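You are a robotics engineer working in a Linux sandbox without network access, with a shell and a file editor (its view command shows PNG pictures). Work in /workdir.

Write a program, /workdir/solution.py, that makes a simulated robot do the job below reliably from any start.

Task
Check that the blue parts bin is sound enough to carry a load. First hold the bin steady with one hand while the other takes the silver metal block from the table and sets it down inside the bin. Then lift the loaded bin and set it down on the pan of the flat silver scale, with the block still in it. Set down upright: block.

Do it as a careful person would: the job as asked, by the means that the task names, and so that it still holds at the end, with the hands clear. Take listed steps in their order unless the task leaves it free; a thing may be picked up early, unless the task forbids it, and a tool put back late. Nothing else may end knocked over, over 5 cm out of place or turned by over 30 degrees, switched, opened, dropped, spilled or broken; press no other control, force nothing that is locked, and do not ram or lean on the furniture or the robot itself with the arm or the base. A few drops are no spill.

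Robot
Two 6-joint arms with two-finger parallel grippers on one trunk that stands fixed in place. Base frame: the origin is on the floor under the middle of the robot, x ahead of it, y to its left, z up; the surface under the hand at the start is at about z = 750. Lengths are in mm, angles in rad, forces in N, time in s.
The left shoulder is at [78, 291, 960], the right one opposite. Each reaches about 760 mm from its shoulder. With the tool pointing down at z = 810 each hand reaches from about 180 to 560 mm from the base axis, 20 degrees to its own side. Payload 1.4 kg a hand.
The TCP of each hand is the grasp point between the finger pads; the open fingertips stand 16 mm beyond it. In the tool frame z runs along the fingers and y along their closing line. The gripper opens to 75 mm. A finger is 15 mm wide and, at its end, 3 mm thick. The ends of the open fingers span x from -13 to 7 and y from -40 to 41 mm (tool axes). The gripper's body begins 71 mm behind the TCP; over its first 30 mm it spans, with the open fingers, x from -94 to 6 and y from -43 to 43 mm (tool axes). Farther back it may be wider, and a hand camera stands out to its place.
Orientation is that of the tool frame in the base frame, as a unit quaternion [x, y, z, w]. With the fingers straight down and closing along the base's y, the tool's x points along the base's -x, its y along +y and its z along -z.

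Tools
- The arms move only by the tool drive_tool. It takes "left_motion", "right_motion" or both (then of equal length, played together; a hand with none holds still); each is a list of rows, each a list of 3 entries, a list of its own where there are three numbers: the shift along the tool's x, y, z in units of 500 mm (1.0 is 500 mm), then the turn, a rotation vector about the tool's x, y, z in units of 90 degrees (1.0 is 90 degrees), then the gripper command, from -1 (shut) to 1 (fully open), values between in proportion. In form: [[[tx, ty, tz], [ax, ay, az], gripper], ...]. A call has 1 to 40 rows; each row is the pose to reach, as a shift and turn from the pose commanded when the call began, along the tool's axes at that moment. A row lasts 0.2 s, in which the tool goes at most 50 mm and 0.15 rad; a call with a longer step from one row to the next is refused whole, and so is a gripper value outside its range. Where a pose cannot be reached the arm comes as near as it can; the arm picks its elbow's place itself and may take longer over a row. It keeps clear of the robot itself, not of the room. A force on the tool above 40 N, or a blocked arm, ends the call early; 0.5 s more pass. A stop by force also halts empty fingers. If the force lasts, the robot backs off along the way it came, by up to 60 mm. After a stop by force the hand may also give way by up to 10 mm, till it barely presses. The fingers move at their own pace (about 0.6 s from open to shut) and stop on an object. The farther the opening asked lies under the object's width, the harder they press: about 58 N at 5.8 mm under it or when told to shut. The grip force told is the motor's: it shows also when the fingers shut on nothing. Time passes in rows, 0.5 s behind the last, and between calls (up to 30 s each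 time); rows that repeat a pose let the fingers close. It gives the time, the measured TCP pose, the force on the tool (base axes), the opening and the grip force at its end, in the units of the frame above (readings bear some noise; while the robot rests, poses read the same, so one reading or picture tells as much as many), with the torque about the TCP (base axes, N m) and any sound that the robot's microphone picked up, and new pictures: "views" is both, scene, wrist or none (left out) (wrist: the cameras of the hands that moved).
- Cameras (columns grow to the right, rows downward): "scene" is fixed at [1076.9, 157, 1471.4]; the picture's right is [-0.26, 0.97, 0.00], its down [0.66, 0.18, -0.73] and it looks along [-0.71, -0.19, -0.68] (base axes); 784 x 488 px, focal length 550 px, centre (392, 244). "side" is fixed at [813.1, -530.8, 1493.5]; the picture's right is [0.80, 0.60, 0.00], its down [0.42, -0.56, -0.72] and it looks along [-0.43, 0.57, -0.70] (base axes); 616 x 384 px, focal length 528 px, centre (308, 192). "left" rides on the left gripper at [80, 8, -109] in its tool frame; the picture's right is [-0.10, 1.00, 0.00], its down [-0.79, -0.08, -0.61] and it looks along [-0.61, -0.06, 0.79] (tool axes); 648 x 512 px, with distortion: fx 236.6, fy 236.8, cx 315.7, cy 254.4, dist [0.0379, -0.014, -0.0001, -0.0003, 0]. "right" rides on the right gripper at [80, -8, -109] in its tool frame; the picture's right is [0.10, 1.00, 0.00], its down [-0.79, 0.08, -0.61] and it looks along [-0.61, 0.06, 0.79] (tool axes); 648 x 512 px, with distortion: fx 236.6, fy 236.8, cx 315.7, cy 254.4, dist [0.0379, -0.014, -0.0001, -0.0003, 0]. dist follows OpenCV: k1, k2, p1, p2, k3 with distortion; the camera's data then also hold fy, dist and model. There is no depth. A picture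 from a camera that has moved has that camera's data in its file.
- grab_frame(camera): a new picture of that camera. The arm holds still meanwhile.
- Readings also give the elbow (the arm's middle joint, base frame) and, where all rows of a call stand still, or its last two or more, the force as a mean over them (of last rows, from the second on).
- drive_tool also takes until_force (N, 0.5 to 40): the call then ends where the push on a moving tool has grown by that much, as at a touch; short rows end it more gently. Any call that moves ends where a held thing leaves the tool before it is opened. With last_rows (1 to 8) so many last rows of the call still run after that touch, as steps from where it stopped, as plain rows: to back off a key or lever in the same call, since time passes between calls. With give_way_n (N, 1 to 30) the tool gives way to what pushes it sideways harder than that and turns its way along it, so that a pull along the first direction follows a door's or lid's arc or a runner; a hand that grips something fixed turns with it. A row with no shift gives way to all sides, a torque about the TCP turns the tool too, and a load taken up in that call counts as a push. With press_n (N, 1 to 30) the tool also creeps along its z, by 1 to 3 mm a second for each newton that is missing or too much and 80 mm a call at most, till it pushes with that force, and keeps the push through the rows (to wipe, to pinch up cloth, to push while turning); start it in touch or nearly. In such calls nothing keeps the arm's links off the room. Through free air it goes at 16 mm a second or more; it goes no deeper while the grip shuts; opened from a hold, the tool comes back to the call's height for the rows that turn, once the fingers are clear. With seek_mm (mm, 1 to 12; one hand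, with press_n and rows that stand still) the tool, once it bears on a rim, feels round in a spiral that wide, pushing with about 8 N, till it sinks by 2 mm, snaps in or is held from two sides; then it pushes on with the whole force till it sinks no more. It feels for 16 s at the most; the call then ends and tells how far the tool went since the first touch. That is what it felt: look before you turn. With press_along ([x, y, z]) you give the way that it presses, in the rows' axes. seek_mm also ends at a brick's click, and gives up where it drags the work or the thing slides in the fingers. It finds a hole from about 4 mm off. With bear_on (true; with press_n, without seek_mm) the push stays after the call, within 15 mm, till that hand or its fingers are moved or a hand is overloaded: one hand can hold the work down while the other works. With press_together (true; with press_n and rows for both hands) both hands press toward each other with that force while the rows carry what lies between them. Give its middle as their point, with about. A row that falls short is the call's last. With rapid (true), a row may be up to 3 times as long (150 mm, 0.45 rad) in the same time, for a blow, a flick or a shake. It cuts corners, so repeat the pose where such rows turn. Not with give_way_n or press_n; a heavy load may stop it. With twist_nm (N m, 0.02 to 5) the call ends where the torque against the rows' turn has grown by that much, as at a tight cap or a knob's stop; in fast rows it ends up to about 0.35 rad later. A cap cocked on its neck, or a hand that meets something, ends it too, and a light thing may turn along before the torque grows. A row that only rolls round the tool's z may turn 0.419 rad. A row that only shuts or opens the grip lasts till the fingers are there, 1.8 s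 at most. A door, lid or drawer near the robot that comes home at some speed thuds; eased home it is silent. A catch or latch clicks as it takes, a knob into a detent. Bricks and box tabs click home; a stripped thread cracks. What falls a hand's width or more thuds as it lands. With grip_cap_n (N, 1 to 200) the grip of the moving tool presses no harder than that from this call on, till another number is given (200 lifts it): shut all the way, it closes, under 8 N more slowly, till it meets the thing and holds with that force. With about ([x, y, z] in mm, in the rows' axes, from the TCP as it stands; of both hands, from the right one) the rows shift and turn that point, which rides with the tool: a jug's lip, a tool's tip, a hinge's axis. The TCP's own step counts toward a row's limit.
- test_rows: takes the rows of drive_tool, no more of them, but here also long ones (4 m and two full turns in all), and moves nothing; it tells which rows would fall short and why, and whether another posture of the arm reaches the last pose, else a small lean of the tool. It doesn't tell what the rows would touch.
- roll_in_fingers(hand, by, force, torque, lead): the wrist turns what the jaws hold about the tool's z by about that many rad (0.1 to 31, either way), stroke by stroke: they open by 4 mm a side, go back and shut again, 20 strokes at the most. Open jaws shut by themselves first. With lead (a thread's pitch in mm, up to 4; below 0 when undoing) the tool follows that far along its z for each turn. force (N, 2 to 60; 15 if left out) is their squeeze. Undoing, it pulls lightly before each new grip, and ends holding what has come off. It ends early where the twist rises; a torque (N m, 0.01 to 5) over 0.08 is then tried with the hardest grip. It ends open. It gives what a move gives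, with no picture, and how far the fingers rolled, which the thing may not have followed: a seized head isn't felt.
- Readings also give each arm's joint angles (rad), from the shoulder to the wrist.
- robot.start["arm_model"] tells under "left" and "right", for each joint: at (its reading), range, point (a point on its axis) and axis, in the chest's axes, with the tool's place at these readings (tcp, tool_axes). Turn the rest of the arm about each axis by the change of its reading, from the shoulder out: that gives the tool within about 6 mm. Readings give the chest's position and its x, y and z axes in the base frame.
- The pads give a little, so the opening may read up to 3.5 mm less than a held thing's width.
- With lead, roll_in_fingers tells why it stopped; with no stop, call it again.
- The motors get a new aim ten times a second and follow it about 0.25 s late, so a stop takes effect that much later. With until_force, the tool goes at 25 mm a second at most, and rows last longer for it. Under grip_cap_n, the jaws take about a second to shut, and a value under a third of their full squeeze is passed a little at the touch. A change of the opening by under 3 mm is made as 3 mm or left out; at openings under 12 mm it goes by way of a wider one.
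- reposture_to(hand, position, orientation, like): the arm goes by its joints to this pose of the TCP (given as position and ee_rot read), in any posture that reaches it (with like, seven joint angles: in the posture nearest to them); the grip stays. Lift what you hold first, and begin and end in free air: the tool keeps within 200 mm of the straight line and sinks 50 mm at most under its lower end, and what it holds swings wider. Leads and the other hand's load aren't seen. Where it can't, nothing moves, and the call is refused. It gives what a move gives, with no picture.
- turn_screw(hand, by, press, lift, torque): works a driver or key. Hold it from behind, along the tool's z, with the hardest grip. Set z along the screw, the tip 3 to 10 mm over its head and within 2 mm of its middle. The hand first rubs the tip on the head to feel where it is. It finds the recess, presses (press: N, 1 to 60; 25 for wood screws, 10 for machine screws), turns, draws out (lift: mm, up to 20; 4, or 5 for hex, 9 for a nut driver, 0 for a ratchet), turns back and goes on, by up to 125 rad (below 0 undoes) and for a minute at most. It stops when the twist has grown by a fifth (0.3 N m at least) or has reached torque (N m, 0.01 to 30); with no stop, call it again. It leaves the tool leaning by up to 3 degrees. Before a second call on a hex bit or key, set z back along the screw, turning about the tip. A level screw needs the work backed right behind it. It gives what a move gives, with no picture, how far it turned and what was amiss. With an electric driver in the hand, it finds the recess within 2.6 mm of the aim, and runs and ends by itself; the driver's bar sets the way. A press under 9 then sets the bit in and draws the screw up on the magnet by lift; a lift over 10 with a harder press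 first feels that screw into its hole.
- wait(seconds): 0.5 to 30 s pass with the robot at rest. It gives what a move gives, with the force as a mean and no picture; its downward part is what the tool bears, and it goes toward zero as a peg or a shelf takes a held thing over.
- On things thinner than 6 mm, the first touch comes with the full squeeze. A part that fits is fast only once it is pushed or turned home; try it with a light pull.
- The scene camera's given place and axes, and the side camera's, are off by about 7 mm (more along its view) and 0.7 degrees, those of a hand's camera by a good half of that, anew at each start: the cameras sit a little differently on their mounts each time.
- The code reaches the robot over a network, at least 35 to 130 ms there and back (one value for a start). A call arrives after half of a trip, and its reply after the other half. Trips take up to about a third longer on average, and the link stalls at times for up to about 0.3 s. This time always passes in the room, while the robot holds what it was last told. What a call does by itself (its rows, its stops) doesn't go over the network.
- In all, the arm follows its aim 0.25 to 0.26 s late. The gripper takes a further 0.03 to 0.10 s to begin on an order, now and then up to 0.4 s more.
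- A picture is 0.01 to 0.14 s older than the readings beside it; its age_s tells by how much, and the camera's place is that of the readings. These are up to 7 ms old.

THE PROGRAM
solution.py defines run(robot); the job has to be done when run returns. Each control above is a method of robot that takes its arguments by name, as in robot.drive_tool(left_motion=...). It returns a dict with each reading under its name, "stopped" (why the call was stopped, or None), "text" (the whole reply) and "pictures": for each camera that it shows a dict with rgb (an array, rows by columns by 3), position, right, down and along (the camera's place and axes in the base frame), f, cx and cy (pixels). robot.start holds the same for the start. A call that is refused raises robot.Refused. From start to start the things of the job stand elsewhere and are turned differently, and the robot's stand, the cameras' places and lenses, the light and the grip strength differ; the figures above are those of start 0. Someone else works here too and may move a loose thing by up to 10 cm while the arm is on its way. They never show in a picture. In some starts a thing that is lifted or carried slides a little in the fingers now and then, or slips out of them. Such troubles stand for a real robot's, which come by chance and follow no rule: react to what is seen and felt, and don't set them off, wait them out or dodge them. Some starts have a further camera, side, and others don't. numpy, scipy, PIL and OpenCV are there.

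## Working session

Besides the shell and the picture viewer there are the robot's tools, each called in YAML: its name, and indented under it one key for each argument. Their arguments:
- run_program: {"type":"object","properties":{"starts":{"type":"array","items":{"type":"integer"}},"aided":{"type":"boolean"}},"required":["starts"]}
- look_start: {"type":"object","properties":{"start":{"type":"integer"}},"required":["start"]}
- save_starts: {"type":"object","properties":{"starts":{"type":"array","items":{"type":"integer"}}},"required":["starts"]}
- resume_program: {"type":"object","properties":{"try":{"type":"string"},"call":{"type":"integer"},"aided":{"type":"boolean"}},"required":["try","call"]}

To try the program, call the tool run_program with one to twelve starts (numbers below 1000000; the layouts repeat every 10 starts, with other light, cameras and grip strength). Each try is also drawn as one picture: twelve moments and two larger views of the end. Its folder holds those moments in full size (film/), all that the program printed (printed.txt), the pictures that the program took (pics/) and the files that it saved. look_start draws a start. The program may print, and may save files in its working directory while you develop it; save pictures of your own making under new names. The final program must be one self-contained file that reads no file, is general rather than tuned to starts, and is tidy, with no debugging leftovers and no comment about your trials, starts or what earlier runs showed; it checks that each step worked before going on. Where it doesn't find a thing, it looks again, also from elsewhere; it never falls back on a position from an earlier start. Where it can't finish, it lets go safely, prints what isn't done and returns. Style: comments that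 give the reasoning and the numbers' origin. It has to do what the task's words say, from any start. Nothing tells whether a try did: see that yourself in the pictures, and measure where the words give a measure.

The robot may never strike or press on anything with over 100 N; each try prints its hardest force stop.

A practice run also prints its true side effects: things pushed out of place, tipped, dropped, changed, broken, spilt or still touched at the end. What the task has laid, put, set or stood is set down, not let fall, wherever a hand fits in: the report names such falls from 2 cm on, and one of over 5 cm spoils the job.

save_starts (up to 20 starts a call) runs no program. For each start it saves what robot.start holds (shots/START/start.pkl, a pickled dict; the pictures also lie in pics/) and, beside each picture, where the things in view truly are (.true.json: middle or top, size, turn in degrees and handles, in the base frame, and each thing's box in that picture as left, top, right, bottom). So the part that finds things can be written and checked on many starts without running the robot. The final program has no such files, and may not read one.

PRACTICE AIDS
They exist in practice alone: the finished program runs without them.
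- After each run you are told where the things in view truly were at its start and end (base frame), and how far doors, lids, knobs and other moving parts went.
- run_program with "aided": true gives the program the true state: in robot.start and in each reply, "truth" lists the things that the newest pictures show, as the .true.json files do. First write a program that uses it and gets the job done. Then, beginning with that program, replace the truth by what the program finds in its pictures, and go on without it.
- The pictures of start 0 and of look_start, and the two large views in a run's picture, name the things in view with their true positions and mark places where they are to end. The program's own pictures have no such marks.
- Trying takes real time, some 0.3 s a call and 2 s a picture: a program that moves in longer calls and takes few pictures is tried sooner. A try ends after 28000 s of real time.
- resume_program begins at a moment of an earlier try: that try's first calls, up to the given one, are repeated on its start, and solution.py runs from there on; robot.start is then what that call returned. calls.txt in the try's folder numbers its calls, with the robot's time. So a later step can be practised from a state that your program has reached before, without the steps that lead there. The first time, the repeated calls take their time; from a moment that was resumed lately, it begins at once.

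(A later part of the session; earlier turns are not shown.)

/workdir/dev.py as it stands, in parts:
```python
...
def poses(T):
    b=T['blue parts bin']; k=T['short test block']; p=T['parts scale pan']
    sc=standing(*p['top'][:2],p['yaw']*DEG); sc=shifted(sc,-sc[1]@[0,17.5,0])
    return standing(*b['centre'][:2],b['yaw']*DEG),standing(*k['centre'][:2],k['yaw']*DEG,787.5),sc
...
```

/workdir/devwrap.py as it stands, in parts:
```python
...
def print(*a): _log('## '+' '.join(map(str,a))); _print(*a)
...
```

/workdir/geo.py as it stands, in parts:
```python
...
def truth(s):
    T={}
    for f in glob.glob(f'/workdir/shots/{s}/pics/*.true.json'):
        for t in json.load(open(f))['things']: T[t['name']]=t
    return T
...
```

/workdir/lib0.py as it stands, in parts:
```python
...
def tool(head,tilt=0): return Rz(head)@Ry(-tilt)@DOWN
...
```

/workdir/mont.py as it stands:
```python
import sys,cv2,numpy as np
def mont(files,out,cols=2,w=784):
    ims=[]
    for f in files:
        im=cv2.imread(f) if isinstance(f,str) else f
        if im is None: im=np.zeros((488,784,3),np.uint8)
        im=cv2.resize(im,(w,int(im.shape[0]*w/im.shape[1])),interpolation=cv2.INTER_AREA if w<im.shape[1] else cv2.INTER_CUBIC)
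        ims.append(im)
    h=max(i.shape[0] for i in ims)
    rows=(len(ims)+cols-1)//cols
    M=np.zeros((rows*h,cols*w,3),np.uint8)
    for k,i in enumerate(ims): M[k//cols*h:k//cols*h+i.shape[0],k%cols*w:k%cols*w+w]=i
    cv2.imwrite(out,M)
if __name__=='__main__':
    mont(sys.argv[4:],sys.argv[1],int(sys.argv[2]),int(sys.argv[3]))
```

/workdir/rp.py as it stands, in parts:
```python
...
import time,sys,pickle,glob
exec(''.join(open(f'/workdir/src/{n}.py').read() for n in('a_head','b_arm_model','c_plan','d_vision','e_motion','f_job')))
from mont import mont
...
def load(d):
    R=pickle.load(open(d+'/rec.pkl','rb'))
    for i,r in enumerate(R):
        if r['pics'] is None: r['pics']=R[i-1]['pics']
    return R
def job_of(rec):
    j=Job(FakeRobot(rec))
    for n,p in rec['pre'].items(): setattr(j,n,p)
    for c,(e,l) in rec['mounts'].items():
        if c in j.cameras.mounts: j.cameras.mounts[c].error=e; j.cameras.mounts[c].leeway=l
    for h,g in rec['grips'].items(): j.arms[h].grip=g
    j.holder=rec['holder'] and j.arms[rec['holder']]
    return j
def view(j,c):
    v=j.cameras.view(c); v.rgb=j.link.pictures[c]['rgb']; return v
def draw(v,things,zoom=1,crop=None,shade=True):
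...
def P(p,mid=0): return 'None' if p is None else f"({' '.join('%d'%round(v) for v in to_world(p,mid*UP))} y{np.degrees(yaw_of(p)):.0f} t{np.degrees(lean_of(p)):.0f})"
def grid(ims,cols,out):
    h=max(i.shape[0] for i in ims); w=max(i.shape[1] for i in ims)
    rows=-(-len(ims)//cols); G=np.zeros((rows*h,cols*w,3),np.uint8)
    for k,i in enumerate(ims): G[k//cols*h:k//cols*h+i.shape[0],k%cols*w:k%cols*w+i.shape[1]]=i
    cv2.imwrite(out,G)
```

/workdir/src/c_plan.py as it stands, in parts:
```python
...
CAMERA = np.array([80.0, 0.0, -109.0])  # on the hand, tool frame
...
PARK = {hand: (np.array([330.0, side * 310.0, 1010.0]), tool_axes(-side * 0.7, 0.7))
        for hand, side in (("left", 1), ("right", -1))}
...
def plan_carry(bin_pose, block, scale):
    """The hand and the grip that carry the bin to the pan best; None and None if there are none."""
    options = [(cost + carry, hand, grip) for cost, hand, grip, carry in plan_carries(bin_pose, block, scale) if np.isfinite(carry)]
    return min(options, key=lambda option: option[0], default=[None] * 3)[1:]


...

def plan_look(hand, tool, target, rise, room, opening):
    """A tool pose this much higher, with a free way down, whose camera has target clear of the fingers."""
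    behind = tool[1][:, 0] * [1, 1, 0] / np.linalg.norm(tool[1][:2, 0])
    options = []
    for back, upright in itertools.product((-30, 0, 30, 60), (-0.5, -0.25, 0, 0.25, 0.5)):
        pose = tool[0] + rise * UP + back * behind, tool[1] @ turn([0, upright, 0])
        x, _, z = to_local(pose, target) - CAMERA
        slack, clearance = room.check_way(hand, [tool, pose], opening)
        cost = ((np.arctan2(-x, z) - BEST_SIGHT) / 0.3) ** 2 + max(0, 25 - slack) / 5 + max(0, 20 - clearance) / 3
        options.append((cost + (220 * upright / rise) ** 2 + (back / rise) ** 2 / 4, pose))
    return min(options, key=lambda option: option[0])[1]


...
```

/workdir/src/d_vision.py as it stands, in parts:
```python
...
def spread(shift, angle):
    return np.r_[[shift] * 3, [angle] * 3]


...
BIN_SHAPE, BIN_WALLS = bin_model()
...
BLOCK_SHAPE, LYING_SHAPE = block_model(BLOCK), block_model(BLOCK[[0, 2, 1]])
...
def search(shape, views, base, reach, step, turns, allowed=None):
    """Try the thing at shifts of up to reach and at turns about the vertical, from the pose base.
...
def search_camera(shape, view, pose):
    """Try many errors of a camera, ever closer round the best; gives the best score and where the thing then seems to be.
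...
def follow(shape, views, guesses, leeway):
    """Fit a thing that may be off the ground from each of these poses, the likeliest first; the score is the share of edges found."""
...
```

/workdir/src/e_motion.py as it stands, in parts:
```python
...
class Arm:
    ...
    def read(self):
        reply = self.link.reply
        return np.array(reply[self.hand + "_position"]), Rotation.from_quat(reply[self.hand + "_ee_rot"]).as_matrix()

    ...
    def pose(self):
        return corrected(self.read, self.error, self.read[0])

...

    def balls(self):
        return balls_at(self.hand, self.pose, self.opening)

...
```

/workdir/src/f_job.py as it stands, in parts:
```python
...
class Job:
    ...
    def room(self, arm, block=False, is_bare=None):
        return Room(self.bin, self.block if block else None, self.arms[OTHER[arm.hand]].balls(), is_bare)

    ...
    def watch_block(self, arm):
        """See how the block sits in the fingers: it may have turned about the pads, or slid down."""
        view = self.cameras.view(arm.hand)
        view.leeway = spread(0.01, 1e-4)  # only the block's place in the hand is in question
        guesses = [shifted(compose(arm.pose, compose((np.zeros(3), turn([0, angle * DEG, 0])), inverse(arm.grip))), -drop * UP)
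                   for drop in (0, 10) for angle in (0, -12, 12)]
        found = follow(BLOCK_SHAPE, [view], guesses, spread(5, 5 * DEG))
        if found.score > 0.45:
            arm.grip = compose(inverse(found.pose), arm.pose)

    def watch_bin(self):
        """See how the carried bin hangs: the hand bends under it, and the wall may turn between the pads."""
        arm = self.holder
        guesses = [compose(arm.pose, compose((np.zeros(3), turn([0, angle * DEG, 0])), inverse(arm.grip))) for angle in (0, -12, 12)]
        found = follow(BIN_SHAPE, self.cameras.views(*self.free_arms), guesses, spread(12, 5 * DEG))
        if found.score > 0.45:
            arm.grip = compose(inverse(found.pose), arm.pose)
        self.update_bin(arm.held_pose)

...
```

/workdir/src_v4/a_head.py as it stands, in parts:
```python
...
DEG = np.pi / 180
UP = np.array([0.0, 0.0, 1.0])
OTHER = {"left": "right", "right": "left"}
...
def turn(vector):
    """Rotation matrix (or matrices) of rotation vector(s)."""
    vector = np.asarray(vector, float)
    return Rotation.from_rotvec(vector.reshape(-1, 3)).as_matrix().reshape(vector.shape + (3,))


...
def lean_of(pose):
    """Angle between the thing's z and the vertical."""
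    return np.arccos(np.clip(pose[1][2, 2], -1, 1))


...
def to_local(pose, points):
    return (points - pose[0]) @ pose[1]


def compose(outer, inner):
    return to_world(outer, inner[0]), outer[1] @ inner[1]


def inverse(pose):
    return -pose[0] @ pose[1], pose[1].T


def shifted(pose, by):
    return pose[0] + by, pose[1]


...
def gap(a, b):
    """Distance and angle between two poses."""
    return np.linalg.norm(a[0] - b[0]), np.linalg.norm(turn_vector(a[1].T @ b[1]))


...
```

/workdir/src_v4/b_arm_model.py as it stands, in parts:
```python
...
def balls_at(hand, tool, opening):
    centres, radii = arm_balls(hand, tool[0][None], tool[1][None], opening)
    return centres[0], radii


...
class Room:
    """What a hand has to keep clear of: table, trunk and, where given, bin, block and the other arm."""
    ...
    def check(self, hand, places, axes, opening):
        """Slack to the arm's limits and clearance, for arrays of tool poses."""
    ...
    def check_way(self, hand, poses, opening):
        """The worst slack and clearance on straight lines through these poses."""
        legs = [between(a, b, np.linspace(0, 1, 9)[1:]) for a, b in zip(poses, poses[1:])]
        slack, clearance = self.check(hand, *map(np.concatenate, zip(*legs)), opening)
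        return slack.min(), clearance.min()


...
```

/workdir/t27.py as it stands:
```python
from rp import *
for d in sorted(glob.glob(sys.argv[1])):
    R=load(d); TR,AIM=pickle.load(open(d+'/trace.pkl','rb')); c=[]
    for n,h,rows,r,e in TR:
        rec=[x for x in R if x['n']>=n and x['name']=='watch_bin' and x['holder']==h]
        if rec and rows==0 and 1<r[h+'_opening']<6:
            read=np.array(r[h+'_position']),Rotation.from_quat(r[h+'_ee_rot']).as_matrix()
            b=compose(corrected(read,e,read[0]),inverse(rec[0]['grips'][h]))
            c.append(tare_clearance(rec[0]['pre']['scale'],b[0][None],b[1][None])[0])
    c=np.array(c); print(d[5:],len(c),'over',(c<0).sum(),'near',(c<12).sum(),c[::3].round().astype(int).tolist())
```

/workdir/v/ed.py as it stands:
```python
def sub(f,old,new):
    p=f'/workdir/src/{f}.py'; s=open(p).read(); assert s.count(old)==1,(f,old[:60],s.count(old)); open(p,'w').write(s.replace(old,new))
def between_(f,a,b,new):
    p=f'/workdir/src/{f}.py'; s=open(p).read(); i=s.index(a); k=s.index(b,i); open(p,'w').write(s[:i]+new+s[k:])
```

```bash
cd /workdir; grep -v "see_scale inf" runs/018_start22/log.txt | cut -c1-170; python3 t27.py 'runs/018_*'
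```

```text
0 0s see_bin 1.76 (562 -26 813 y28 t0) [557 -27 812 y28 t0] sc si ri[0,-2,1,1,0,1]
0 0s see_scale 1.76 (718 106 768 y-135 t0) [713 108 768 y-135 t0] sc si le
0 0s see_block 1.53 (478 -178 788 y-10 t0) [474 -175 787 y-11 t0] sc si le[2,2,1,2,-1,1] ri[0,-2,1,1,-1,0]
5 14s see_bin 1.63 (562 -29 813 y28 t0) [557 -27 812 y28 t0] sc si le[4,-6,-2,1,0,1]
9 17s see_bin 1.23 (563 -29 813 y27 t0) [557 -27 812 y28 t0] sc si
11 23s take bin left open 2.9 grip [ 73.8  29.8 109.6] 58
14 23s see_bin 1.60 (568 -26 813 y27 t0) [562 -24 813 y27 t0] sc si ri[-3,-2,1,1,-2,1]
18 27s see_block 1.44 (479 -177 787 y-11 t0) [474 -175 787 y-11 t0] sc si ri[1,-3,-3,0,-1,1]
22 30s see_block 1.04 (479 -177 787 y-11 t0) [474 -175 787 y-11 t0] sc ri[2,-1,-1,0,-1,1]
24 35s take block right open 35.8 grip [ 1.9  2.1 29.2] 36
27 38s watch_block 0.60 (478 -175 821 y-12 t0) [472 -174 819 y-11 t1] grip [ 2.2  0.4 29.1] 35
  STOP stopped in row 9 (right hand): the held thing left the tool; the commanded pose is now the measured one
## Trouble: it slipped out of the right hand.
34 47s see_bin 1.81 (567 -26 813 y27 t0) [562 -24 812 y28 t0] sc si ri[-5,0,0,1,-2,0]
34 47s see_block 1.25 (435 -218 788 y24 t0) [426 -214 787 y-6 t0] sc si ri[-11,-3,-6,-2,2,0]
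35 55s look_at True right [ 427.7 -201.3  787.5] [-0.3  0.6  0.7]
38 55s see_block 1.31 (433 -215 787 y-4 t0) [426 -214 787 y-6 t0] sc si ri[0,1,0,0,0,2]
40 63s look_at True right [ 442.5 -234.1  787.5] [ 0.3 -0.6  0.7]
43 63s see_block 1.16 (433 -215 787 y-6 t0) [426 -214 787 y-6 t0] sc si ri[5,-5,1,1,0,0]
44 67s find_top known True (435 -218 788 y24 t0) [426 -214 787 y-6 t0]
51 72s see_block 1.42 (433 -215 787 y-4 t0) [426 -214 787 y-6 t0] sc si ri[2,0,6,-1,-1,1]
## Trouble: the block is not where it was.
55 74s see_bin 1.78 (568 -26 813 y28 t0) [561 -24 812 y28 t0] sc si ri[-5,0,1,1,-2,0]
55 74s see_block 1.36 (432 -215 787 y-5 t0) [426 -214 787 y-6 t0] sc si ri[-2,-1,2,1,-2,0]
59 86s see_block 1.61 (432 -215 787 y-4 t0) [426 -214 787 y-6 t0] sc si ri[0,-1,3,1,-3,1]
63 89s see_block 1.42 (432 -215 787 y-4 t0) [426 -214 787 y-6 t0] sc si ri[3,-1,4,1,-3,1]
66 95s take block right open 36.0 grip [-0.8  0.9 22.7] 15
69 98s watch_block 0.64 (429 -230 813 y-6 t16) [426 -215 820 y-6 t1] grip [-0.7  6.1 32.5] 31
72 102s watch_block 0.68 (361 -229 832 y1 t15) [358 -227 836 y0 t14] grip [-0.7  1.8 26.2] 16
76 109s set_down (360 -240 788 y0 t0) held (364 -240 796 y-0 t1) F [-4.0, -1.2, 12.4]
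82 120s see_bin 1.79 (567 -26 813 y28 t0) [561 -24 812 y28 t0] sc si ri[-3,-2,1,1,-2,1]
82 120s see_block 1.38 (364 -239 787 y0 t0) [359 -238 787 y-1 t0] sc si ri[0,-2,3,1,-2,1]
93 137s see_bin 1.92 (566 -26 813 y28 t0) [561 -24 812 y28 t0] sc si le[7,-4,-5,2,-1,0]
97 140s see_bin 1.70 (566 -26 813 y28 t0) [561 -24 812 y28 t0] sc si le[7,-4,-5,1,0,0]
100 148s take bin left open 2.7 grip [-72.1  19.7 113.6] 58
103 148s see_bin 1.84 (572 -24 813 y28 t0) [567 -23 813 y28 t1] sc si ri[-1,-2,3,1,-1,1]
111 157s watch_bin 0.86 (571 -24 863 y28 t2) [565 -24 862 y28 t2] blk [359 -238 787 y-1 t0]
118 162s watch_bin 0.87 (512 -23 864 y28 t0) [507 -23 864 y28 t0] blk [359 -238 787 y-1 t0]
123 166s watch_bin 0.86 (511 -23 840 y29 t1) [506 -23 841 y28 t1] blk [359 -238 787 y-1 t0]
127 168s watch_bin 0.85 (512 -25 828 y29 t1) [507 -24 828 y28 t0] blk [359 -238 787 y-1 t0]
129 172s set_down (512 -24 750 y28 t0) held (510 -25 749 y28 t0) F [0.4, -1.7, -0.1]
132 180s make_room (512 -24 813 y28 t0) [505 -25 812 y28 t0]
136 180s see_bin 2.83 (511 -26 813 y28 t0) [505 -25 812 y28 t0] sc si le[5,-1,-4,0,0,0] ri[-1,-2,3,1,-2,1]
136 180s see_block 1.59 (363 -239 787 y-0 t0) [359 -238 787 y-1 t0] sc si le[5,0,-4,0,0,0] ri[0,-2,3,1,-2,1]
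140 188s see_bin 1.87 (509 -26 813 y28 t0) [505 -25 812 y28 t0] sc si le[4,-1,-8,0,1,1]
144 191s see_bin 1.64 (509 -26 813 y28 t0) [505 -25 812 y28 t0] sc si le[1,-5,-5,0,1,1]
146 197s take bin left open 2.7 grip [ 71.7  20.6 114. ] 58
149 197s see_bin 1.68 (514 -24 813 y27 t0) [509 -23 813 y27 t0] sc si ri[-1,-2,3,1,-2,1]
153 202s see_block 1.30 (364 -238 787 y0 t0) [359 -238 787 y-1 t0] sc si ri[5,-2,4,1,-2,1]
157 205s see_block 0.97 (364 -238 787 y-1 t0) [359 -238 787 y-1 t0] si ri[6,-2,3,1,-1,1]
159 210s take block right open 35.8 grip [ 2.4  0.2 27.8] 25
162 214s watch_block 0.57 (365 -240 938 y-1 t0) [361 -239 936 y-1 t0] grip [ 0.7  1.  25.6] 25
164 221s watch_block 0.80 (522 -71 941 y-77 t1) [515 -72 936 y-77 t1] grip [-0.1  1.8 25.1] 25
167 228s set_down (524 -69 792 y-78 t0) held (527 -68 796 y-78 t1) F [3.1, 1.8, 5.5]
173 236s see_bin 1.79 (513 -25 813 y27 t0) [509 -24 812 y27 t0] sc si ri[-1,-3,2,1,-2,1]
173 236s see_block 0.64 (523 -69 791 y-80 t0) [519 -69 791 y-78 t0] sc
181 245s watch_bin 0.86 (516 -23 857 y29 t1) [512 -23 856 y28 t2] blk [523 -67 834 y-77 t2]
192 252s watch_bin 0.88 (564 -6 865 y48 t1) [559 -6 864 y47 t1] blk [584 -45 842 y-58 t1]
  STOP(rep) stopped (left hand): the held thing left the tool; the commanded pose is now the measured one
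## Trouble: it slipped out of the left hand.
205 264s see_bin 2.18 (594 34 813 y53 t0) [596 41 826 y53 t12] sc si le[2,-4,-18,-5,5,2] ri[-3,-2,2,0,0,1]
209 270s see_bin 1.40 (602 41 826 y54 t11) [596 41 826 y53 t12] sc si
213 273s see_bin 1.32 (602 40 826 y54 t11) [596 41 826 y53 t12] sc si
## Trouble: the left hand does not see the bin.
219 280s see_bin 2.59 (601 40 826 y54 t11) [596 41 826 y53 t12] sc si le[3,-1,-6,-1,0,0] ri[-1,-4,2,0,-2,1]
223 286s see_bin 1.40 (601 40 827 y54 t12) [596 41 826 y53 t12] sc si
227 289s see_bin 1.31 (601 40 827 y54 t12) [596 41 826 y53 t12] sc si
## Trouble: the left hand does not see the bin.
233 296s see_bin 2.64 (601 40 827 y54 t12) [596 41 826 y53 t12] sc si le[2,-1,-5,-1,0,0] ri[-2,-5,1,0,-2,1]
237 302s see_bin 1.59 (601 40 827 y54 t12) [596 41 826 y53 t12] sc si le[7,1,-2,1,-1,0]
241 305s see_bin 1.31 (601 40 827 y54 t12) [596 41 826 y53 t12] sc si
244 313s take bin left open 2.9 grip [-74.8  15.2  99.4] 58
247 313s see_bin 1.69 (599 40 827 y54 t12) [594 40 825 y54 t11] sc si ri[-2,-5,1,1,-2,1]
258 324s watch_bin 0.87 (605 47 858 y54 t2) [602 48 857 y54 t3] blk [616 -25 837 y-40 t3]
266 329s watch_bin 0.85 (664 31 865 y49 t0) [661 31 864 y49 t1] blk [670 -42 843 y-45 t1]
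  STOP(rep) stopped (left hand): the held thing left the tool; the commanded pose is now the measured one
## Trouble: it slipped out of the left hand.
274 336s see_bin 1.51 (654 17 813 y50 t0) [654 19 828 y46 t14] sc si ri[3,0,0,-1,-2,2]
278 343s see_bin 1.61 (656 18 827 y46 t13) [654 19 828 y46 t14] sc si le[6,0,-4,1,0,0]
282 346s see_bin 1.22 (656 18 827 y46 t13) [654 19 828 y46 t14] sc si
284 352s take bin left open 2.9 grip [-68.2  16.6 108.7] 59
287 352s see_bin 1.64 (657 18 827 y46 t13) [654 18 828 y46 t13] sc si ri[1,-2,1,0,-2,2]
297 362s watch_bin 0.85 (664 29 854 y46 t2) [661 29 854 y47 t3] blk [663 -44 833 y-42 t3]
305 367s watch_bin 0.83 (726 26 861 y52 t3) [723 26 861 y53 t4] blk [733 -46 838 y-36 t4]
311 371s watch_bin 0.80 (739 68 859 y48 t2) [735 69 860 y48 t2] blk [741 -4 839 y-41 t2]
319 376s watch_bin 0.85 (763 95 868 y37 t2) [760 95 870 y37 t0] blk [751 22 849 y-52 t0]
326 380s watch_bin 0.81 (735 131 869 y29 t1) [732 131 870 y30 t1] blk [714 60 848 y-59 t1]
332 383s watch_bin 0.81 (734 131 855 y29 t0) [730 131 856 y29 t2] blk [711 61 834 y-59 t2]
336 385s watch_bin 0.86 (736 131 846 y30 t1) [732 131 847 y30 t1] blk [714 60 825 y-59 t1]
338 390s set_down (735 131 768 y29 t0) held (732 130 763 y30 t0) F [-5.7, 1.1, 0.5]
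345 398s see_bin 2.20 (735 132 831 y30 t0) [731 132 830 y30 t0] sc si le[2,4,-1,0,0,-1] ri[1,-2,1,0,-2,1]
345 398s see_block 0.70 (717 61 809 y-59 t0) [714 61 809 y-59 t0] sc
## Done: the bin stands on the scale's pan with the block upright in it.
018_start17 36 over 0 near 2 [115, 104, 80, 45, 12, 26, 34, 26, 22, 24, 29, 36]
018_start22 46 over 15 near 16 [72, 73, 64, 55, -76, -6, -7, -19, -4, 26, 30, 23, 14, 29, 30, 31]
018_start23 32 over 0 near 0 [124, 105, 71, 44, 25, 24, 21, 21, 19, 29, 36]
018_start25 33 over 0 near 0 [139, 142, 110, 83, 61, 43, 27, 20, 19, 25, 33]
018_start32 29 over 0 near 0 [48, 28, 21, 29, 16, 25, 13, 20, 25, 28]
018_start33 36 over 0 near 0 [126, 107, 64, 29, 23, 24, 23, 20, 32, 25, 30, 36]
```

```bash
cd /workdir; export OMP_NUM_THREADS=1 OPENBLAS_NUM_THREADS=1; python3 - <<'E'
import glob,re
n=0
for f in sorted(glob.glob('runs/*/log.txt')):
    for l in open(f):
        m=re.search(r'watch_block (\S+) \((\S+) (\S+) (\S+) y(\S+) t(\S+)\) \[(\S+) (\S+) (\S+) y(\S+) t(\S+)\]',l)
        if m:
            v=list(map(float,m.groups())); n+=1
            if abs(v[5]-v[10])>5 or v[10]>5 or v[0]<0.45: print(f[5:-8],l.strip()[:130])
print(n)
E
grep -c "does not see" runs/*/log.txt | grep -v ":0"; cat > t30.py <<'E'
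from rp import *
R=load('runs/018_start22'); ims=[]
for r in R:
    if r['name']=='see_bin' and r['n'] in (209,213,223,227,237,241):
        j=job_of(r); v=view(j,'left'); s,own=search_camera(BIN_SHAPE,v,j.bin); print(r['n'],round(s,2),P(own,62.5),P(j.bin,62.5),v.leeway[0],np.degrees(v.leeway[3]))
        ims.append(draw(v,[(BIN_SHAPE,own)],0.7))
grid(ims,3,'v/lean.png')
E
python3 t30.py
```

```text
006_start2 53 78s watch_block 0.73 (573 -44 935 y-62 t11) [569 -56 929 y-60 t3] grip [ 4.5 -9.5 23.2] 46
006_start2 124 186s watch_block 0.50 (413 -220 816 y-13 t78) [415 -226 819 y-10 t89] grip [ 3.8  4.2 14.3] 34
006_start2 127 196s watch_block 0.76 (394 -225 818 y41 t9) [389 -213 820 y40 t14] grip [ 4.7  8.8 18.1] 25
006_start2 190 289s watch_block 0.60 (380 -111 821 y-75 t88) [386 -116 818 y-170 t91] grip [2.9 1.4 7.7] 43
006_start2 194 305s watch_block 0.59 (365 -133 820 y60 t7) [379 -132 819 y-30 t173] grip [3.8 8.8 8.6] 50
006_start2 232 361s watch_block 0.65 (298 -139 820 y-46 t89) [302 -144 817 y-45 t91] grip [ 3.7  1.  11.4] 44
006_start2 236 375s watch_block 0.70 (335 -97 823 y-160 t2) [338 -98 831 y-161 t177] grip [ 5.7  2.2 12.7] 43
006_start2 272 429s watch_block 0.71 (327 -97 937 y18 t2) [335 -104 937 y-156 t177] grip [ 4.5 -1.9 24.9] 33
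006_start2 274 437s watch_block 0.78 (569 -59 939 y-61 t2) [568 -72 937 y124 t178] grip [ 4.3 -1.1 24.5] 31
007_start19 64 100s watch_block 0.73 (276 -292 820 y28 t89) [291 -286 819 y-153 t89] grip [ 3.8  5.6 14.1] 58
010_start16 24 40s watch_block 0.59 (264 -99 919 y11 t16) [265 -102 910 y-167 t2] grip [  2.4 -11.7  38.4] 50
010_start16 27 48s watch_block 0.72 (513 -40 925 y-55 t17) [507 -44 922 y127 t15] grip [ 1.4  0.6 50.8] 33
017_start30 24 38s watch_block 0.70 (267 -113 934 y-33 t8) [271 -117 936 y55 t1] grip [ 1.3  5.5 26.7] 26
017_start30 29 46s watch_block 0.77 (525 -49 933 y-29 t8) [528 -48 929 y60 t10] grip [ 0.9  3.3 22.9] 34
018_start17 90 139s watch_block 0.59 (391 -354 823 y-15 t90) [394 -357 820 y89 t90] grip [ 0.5  4.6 11.3] 46
018_start22 69 98s watch_block 0.64 (429 -230 813 y-6 t16) [426 -215 820 y-6 t1] grip [-0.7  6.1 32.5] 31
018_start22 72 102s watch_block 0.68 (361 -229 832 y1 t15) [358 -227 836 y0 t14] grip [-0.7  1.8 26.2] 16
83
runs/006_start2/log.txt:1
runs/017_start32/log.txt:1
runs/018_start22/log.txt:2
209 0.33 (579 18 802 y56 t6) (601 40 826 y54 t11) 9.0 3.0000000000000004
213 0.33 (574 28 801 y55 t3) (602 41 826 y54 t11) 9.0 3.0000000000000004
223 0.38 (604 25 819 y54 t11) (601 40 827 y54 t12) 9.0 3.0000000000000004
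227 0.41 (587 37 820 y53 t8) (601 40 827 y54 t12) 9.0 3.0000000000000004
237 0.44 (599 31 819 y54 t10) (601 40 827 y54 t12) 9.0 3.0000000000000004
241 0.4 (593 43 827 y53 t12) (601 40 827 y54 t12) 6.182095350433877 2.060698450144626
```

View /workdir/v/lean.png

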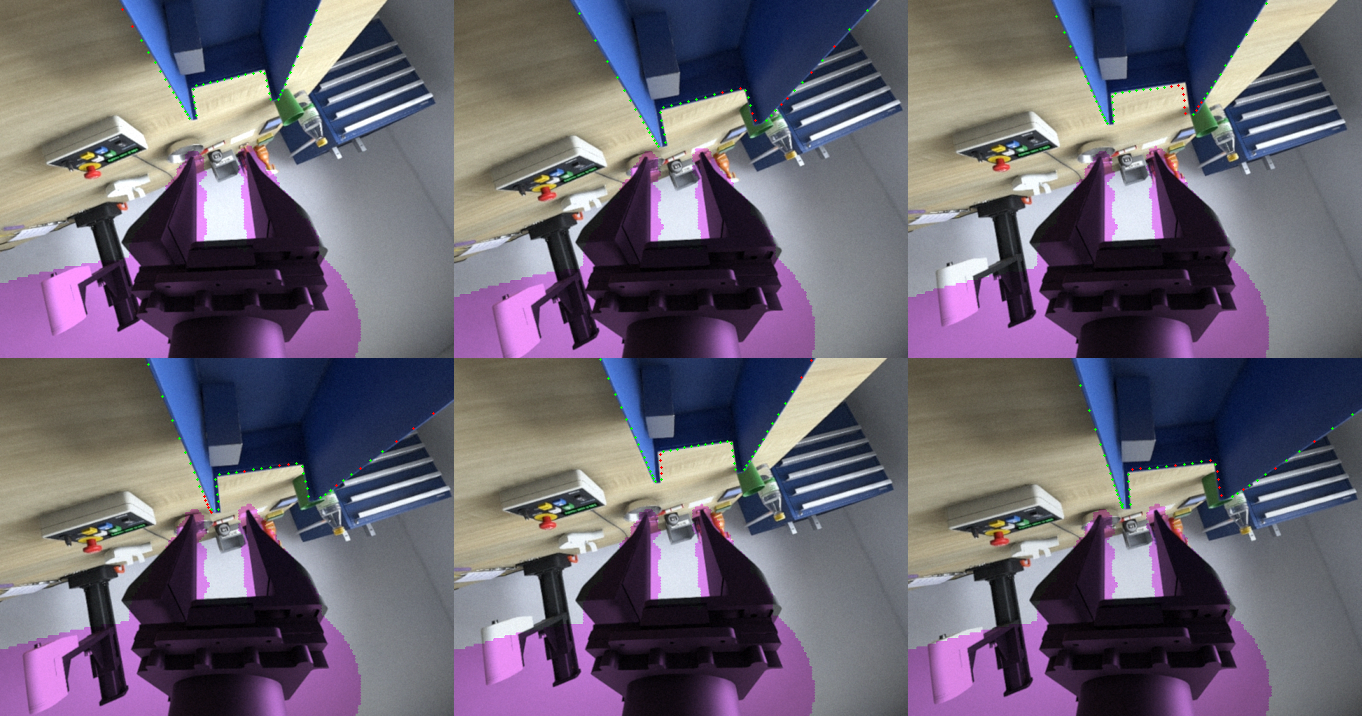

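```bash
cd /workdir; export OMP_NUM_THREADS=1 OPENBLAS_NUM_THREADS=1; cat > t31.py <<'E'
from rp import *
ims=[]; n=0
for d in sorted(glob.glob('runs/0*_*')):
    try: R=load(d)
    except Exception: continue
    for r in R:
        if r['name']!='watch_block': continue
        j=job_of(r); arm=j.arms[r['args'][0]]
        try: v=view(j,arm.hand)
        except KeyError: continue
        v.leeway=spread(0.01,1e-4); T=r['truth']['short test block']; o=[]; n+=1
        for drop in (0,10):
          for angle in (0,-12,12):
            g=shifted(compose(arm.pose, compose((np.zeros(3), turn([0, angle * DEG, 0])), inverse(arm.grip))), -drop * UP)
            f=follow(BLOCK_SHAPE,[v],[g],spread(5,5*DEG))
            o.append((f.score,np.degrees(gap(f.pose,arm.held_pose)[1]),np.degrees(lean_of(f.pose)),f.pose))
        best=o[0]
        for x in o:
            if x[0]>best[0]+0.04: best=x
        if best[1]>5:
            print(d[5:],r['n'],'true tilt',round(T.get('tilt',0)),'prior %.0f'%np.degrees(lean_of(arm.held_pose)),' '.join('%.2f/%.0f/%.0f'%x[:3] for x in o))
            if abs(best[2]-T.get('tilt',0))>5 and len(ims)<6: ims.append(draw(v,[(BLOCK_SHAPE,best[3])],2,(best[3][0],110),shade=False))
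print(n); grid(ims,3,'v/wb.png')
E
python3 t31.py
```

```text
006_start2 53 true tilt 3 prior 0 0.73/11/11 0.75/6/6 0.69/9/9 0.76/6/6 0.76/6/6 0.58/17/17
006_start2 124 true tilt 89 prior 89 0.45/2/89 0.45/2/89 0.50/11/78 0.41/6/84 0.44/2/89 0.42/15/74
006_start2 127 true tilt 14 prior 0 0.61/1/1 0.61/11/11 0.76/9/9 0.71/1/1 0.58/9/9 0.76/9/9
006_start2 194 true tilt 173 prior 0 0.59/6/7 0.21/14/14 0.52/3/3 0.57/5/5 0.55/8/8 0.45/10/9
010_start16 24 true tilt 2 prior 1 0.44/7/6 0.50/17/16 0.53/11/11 0.50/4/4 0.52/16/15 0.59/16/16
010_start16 27 true tilt 15 prior 1 0.52/4/4 0.49/7/7 0.48/5/6 0.54/4/4 0.72/17/17 0.48/7/7
017_start30 24 true tilt 1 prior 1 0.64/1/1 0.70/9/8 0.54/12/13 0.63/2/2 0.64/12/12 0.66/11/11
017_start30 29 true tilt 10 prior 1 0.77/7/8 0.78/6/7 0.68/9/10 0.49/7/6 0.51/9/8 0.58/22/22
018_start17 129 true tilt 4 prior 0 0.75/5/5 0.75/5/5 0.75/5/5 0.75/5/5 0.75/5/5 0.75/4/4
018_start22 69 true tilt 1 prior 1 0.58/2/1 0.31/9/9 0.58/2/1 0.58/2/1 0.64/16/16 0.58/2/1
018_start22 72 true tilt 14 prior 1 0.52/1/1 0.52/13/12 0.68/15/15 0.66/1/1 0.52/11/11 0.55/17/17
83
```

View /workdir/v/wb.png

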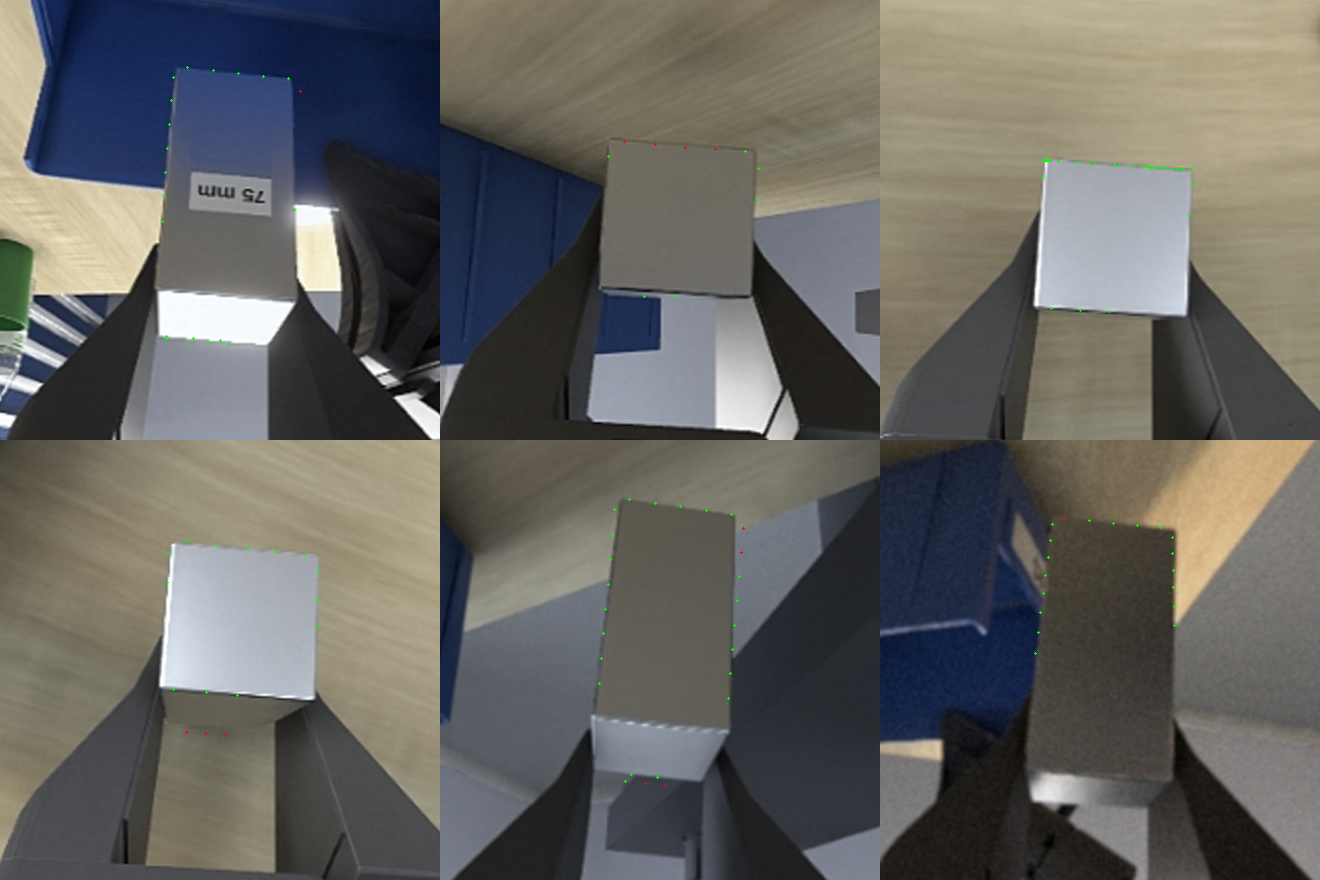

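```bash
cd /workdir; export OMP_NUM_THREADS=1 OPENBLAS_NUM_THREADS=1; cat > v/e3.py <<'E'
from ed import *
sub('f_job','''        guesses = [shifted(compose(arm.pose, compose((np.zeros(3), turn([0, angle * DEG, 0])), inverse(arm.grip))), -drop * UP)
                   for drop in (0, 10) for angle in (0, -12, 12)]
        found = follow(BLOCK_SHAPE, [view], guesses, spread(5, 5 * DEG))
        if found.score > 0.45:
''','''        guesses = [[shifted(arm.held_turned(angle * DEG), -drop * UP) for drop in (0, 10) for angle in angles]
                   for angles in ([0], [-12, 12])]
        straight, turned = (follow(BLOCK_SHAPE, [view], poses, spread(5, 3 * DEG)) for poses in guesses)
        # The fingers hide so many edges that a turned block may fit better by chance, by up to 0.1.
        found = turned if turned.score > straight.score + 0.12 else straight
        if found.score > 0.45:
''')
sub('f_job','''        guesses = [compose(arm.pose, compose((np.zeros(3), turn([0, angle * DEG, 0])), inverse(arm.grip))) for angle in (0, -12, 12)]
''','''        guesses = [arm.held_turned(angle * DEG) for angle in (0, -12, 12)]
''')
sub('e_motion','''    def balls(self):''','''    def held_turned(self, angle):
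        """The held thing's pose, had it turned between the pads by this angle."""
        return compose((self.pose[0], self.pose[1] @ turn([0, angle, 0])), inverse(self.grip))

    def balls(self):''')
sub('c_plan','''itertools.product((-30, 0, 30, 60), (-0.5, -0.25, 0, 0.25, 0.5)):''','''itertools.product(rise * np.array([-0.3, 0, 0.3, 0.6, 0.9]), (-0.5, -0.25, 0, 0.25, 0.5)):''')
E
cp src/c_plan.py v/c_plan_old.py; (cd v; python3 e3.py)
cat > t32.py <<'E'
from rp import *
E=[]
for d in sorted(glob.glob('runs/0*_*')):
    try: R=load(d)
    except Exception: continue
    for r in R:
        if r['name']!='watch_block': continue
        j=job_of(r); arm=j.arms[r['args'][0]]
        try: j.watch_block(arm)
        except KeyError: continue
        T=r['truth']['short test block']; t=T.get('tilt',0); t=min(t,180-t); l=np.degrees(lean_of(arm.held_pose)); l=min(l,180-l)
        E.append(abs(t-l))
        if abs(t-l)>4: print(d[5:],r['n'],round(t),round(l))
print(np.percentile(E,[50,90,100]))
old={}; exec(open('v/c_plan_old.py').read(),dict(globals()),old)
from dev import poses,truth
def rep(name,B,K,S):
    h,g=plan_carry(B,K,S); tool=compose(B,g); room=Room(B,K,balls_at(OTHER[h],PARK[OTHER[h]],75)); o=[]
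    for f in (old['plan_look'],plan_look):
        for rise in (130,65):
            p=f(h,tool,B[0]+62*UP,rise,room,44); x,_,z=to_local(p,B[0]+62*UP)-CAMERA
            o.append('%.2f back %3.0f up %2.0f'%(np.arctan2(-x,z),np.linalg.norm((p[0]-tool[0])[:2]),np.degrees(gap(p,tool)[1])))
    print(name,' | '.join(o))
for s in range(10): rep(s,*poses(truth(s)))
r=[r for r in load('runs/018_start22') if r['n']==209][0]; rep('lean',*[r['pre'][n] for n in('bin','block','scale')])
E
python3 t32.py
```

```text
006_start2 127 14 1
018_start22 72 14 1
[ 0.6  2.  13.1]
0 0.13 back  60 up 14 | 0.13 back  30 up  0 | 0.17 back  78 up 14 | 0.15 back  39 up  0
1 0.07 back  60 up 14 | 0.14 back  60 up  0 | 0.19 back 117 up 14 | 0.10 back  39 up  0
2 0.07 back  60 up 14 | 0.14 back  60 up  0 | 0.19 back 117 up 14 | 0.10 back  39 up  0
3 0.07 back  60 up 14 | 0.14 back  60 up  0 | 0.19 back 117 up 14 | 0.10 back  39 up  0
4 0.13 back  60 up 14 | 0.13 back  30 up  0 | 0.17 back  78 up 14 | 0.15 back  39 up  0
5 0.07 back  60 up 14 | 0.14 back  60 up  0 | 0.19 back 117 up 14 | 0.10 back  39 up  0
6 0.07 back  60 up 14 | 0.14 back  60 up  0 | 0.19 back 117 up 14 | 0.10 back  39 up  0
7 0.16 back  60 up  0 | 0.26 back  30 up  0 | 0.20 back  78 up  0 | 0.23 back  20 up  0
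8 0.10 back  60 up 14 | 0.11 back  30 up  0 | 0.21 back 117 up 14 | 0.13 back  39 up  0
9 0.07 back  60 up 14 | 0.14 back  60 up  0 | 0.19 back 117 up 14 | 0.10 back  39 up  0
lean -0.10 back   0 up 14 | -0.00 back  30 up 14 | -0.10 back   0 up 14 | 0.04 back  20 up 14
```

```bash
cd /workdir; export OMP_NUM_THREADS=1 OPENBLAS_NUM_THREADS=1; cat > t33.py <<'E'
from rp import *
r=[r for r in load('runs/018_start22') if r['n']==209][0]; B,K,S=[r['pre'][n] for n in('bin','block','scale')]
h,g=plan_carry(B,K,S); tool=compose(B,g); room=Room(B,K,balls_at(OTHER[h],PARK[OTHER[h]],75)); print(h,g[0],np.degrees(np.arccos(-g[1][2,2])),tool[0],tool[1][:,2]*100,room.check(h,tool[0][None],tool[1][None],44))
behind = tool[1][:, 0] * [1, 1, 0] / np.linalg.norm(tool[1][:2, 0]); print(behind*100)
for back in (-39,0,39,78,117):
  o=[]
  for up in (-.5,-.25,0,.25,.5):
    pose=tool[0]+130*UP+back*behind,tool[1]@turn([0,up,0]); x,_,z=to_local(pose,B[0]+62*UP)-CAMERA
    o.append('%5.2f %4.0f %3.0f'%(np.arctan2(-x,z),*room.check_way(h,[tool,pose],44)))
  print(back,' | '.join(o))
E
python3 t33.py
```

```text
left [-72.3  18.  101. ] 58.00000000000001 [539.6 -12.3 850. ] [ 74.9 -42.5 -50.9] (array([134.1]), array([11.8]))
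[-59.   80.7  -0. ]
-39 -0.74   82 -12 | -0.55  123   8 | -0.39   73  16 | -0.23   14  16 | -0.08  -47  16
0 -0.57   73  10 | -0.40  129  14 | -0.25  106  14 | -0.10   48  14 |  0.05  -13  14
39 -0.45   66  11 | -0.28  118  11 | -0.13  139  11 |  0.02   80  11 |  0.16   20  11
78 -0.36   61   8 | -0.20  100   8 | -0.04  130   8 |  0.11  112   8 |  0.26   51   8
117 -0.29   57   5 | -0.13   84   5 |  0.03  113   5 |  0.19  132   5 |  0.34   82   5
```

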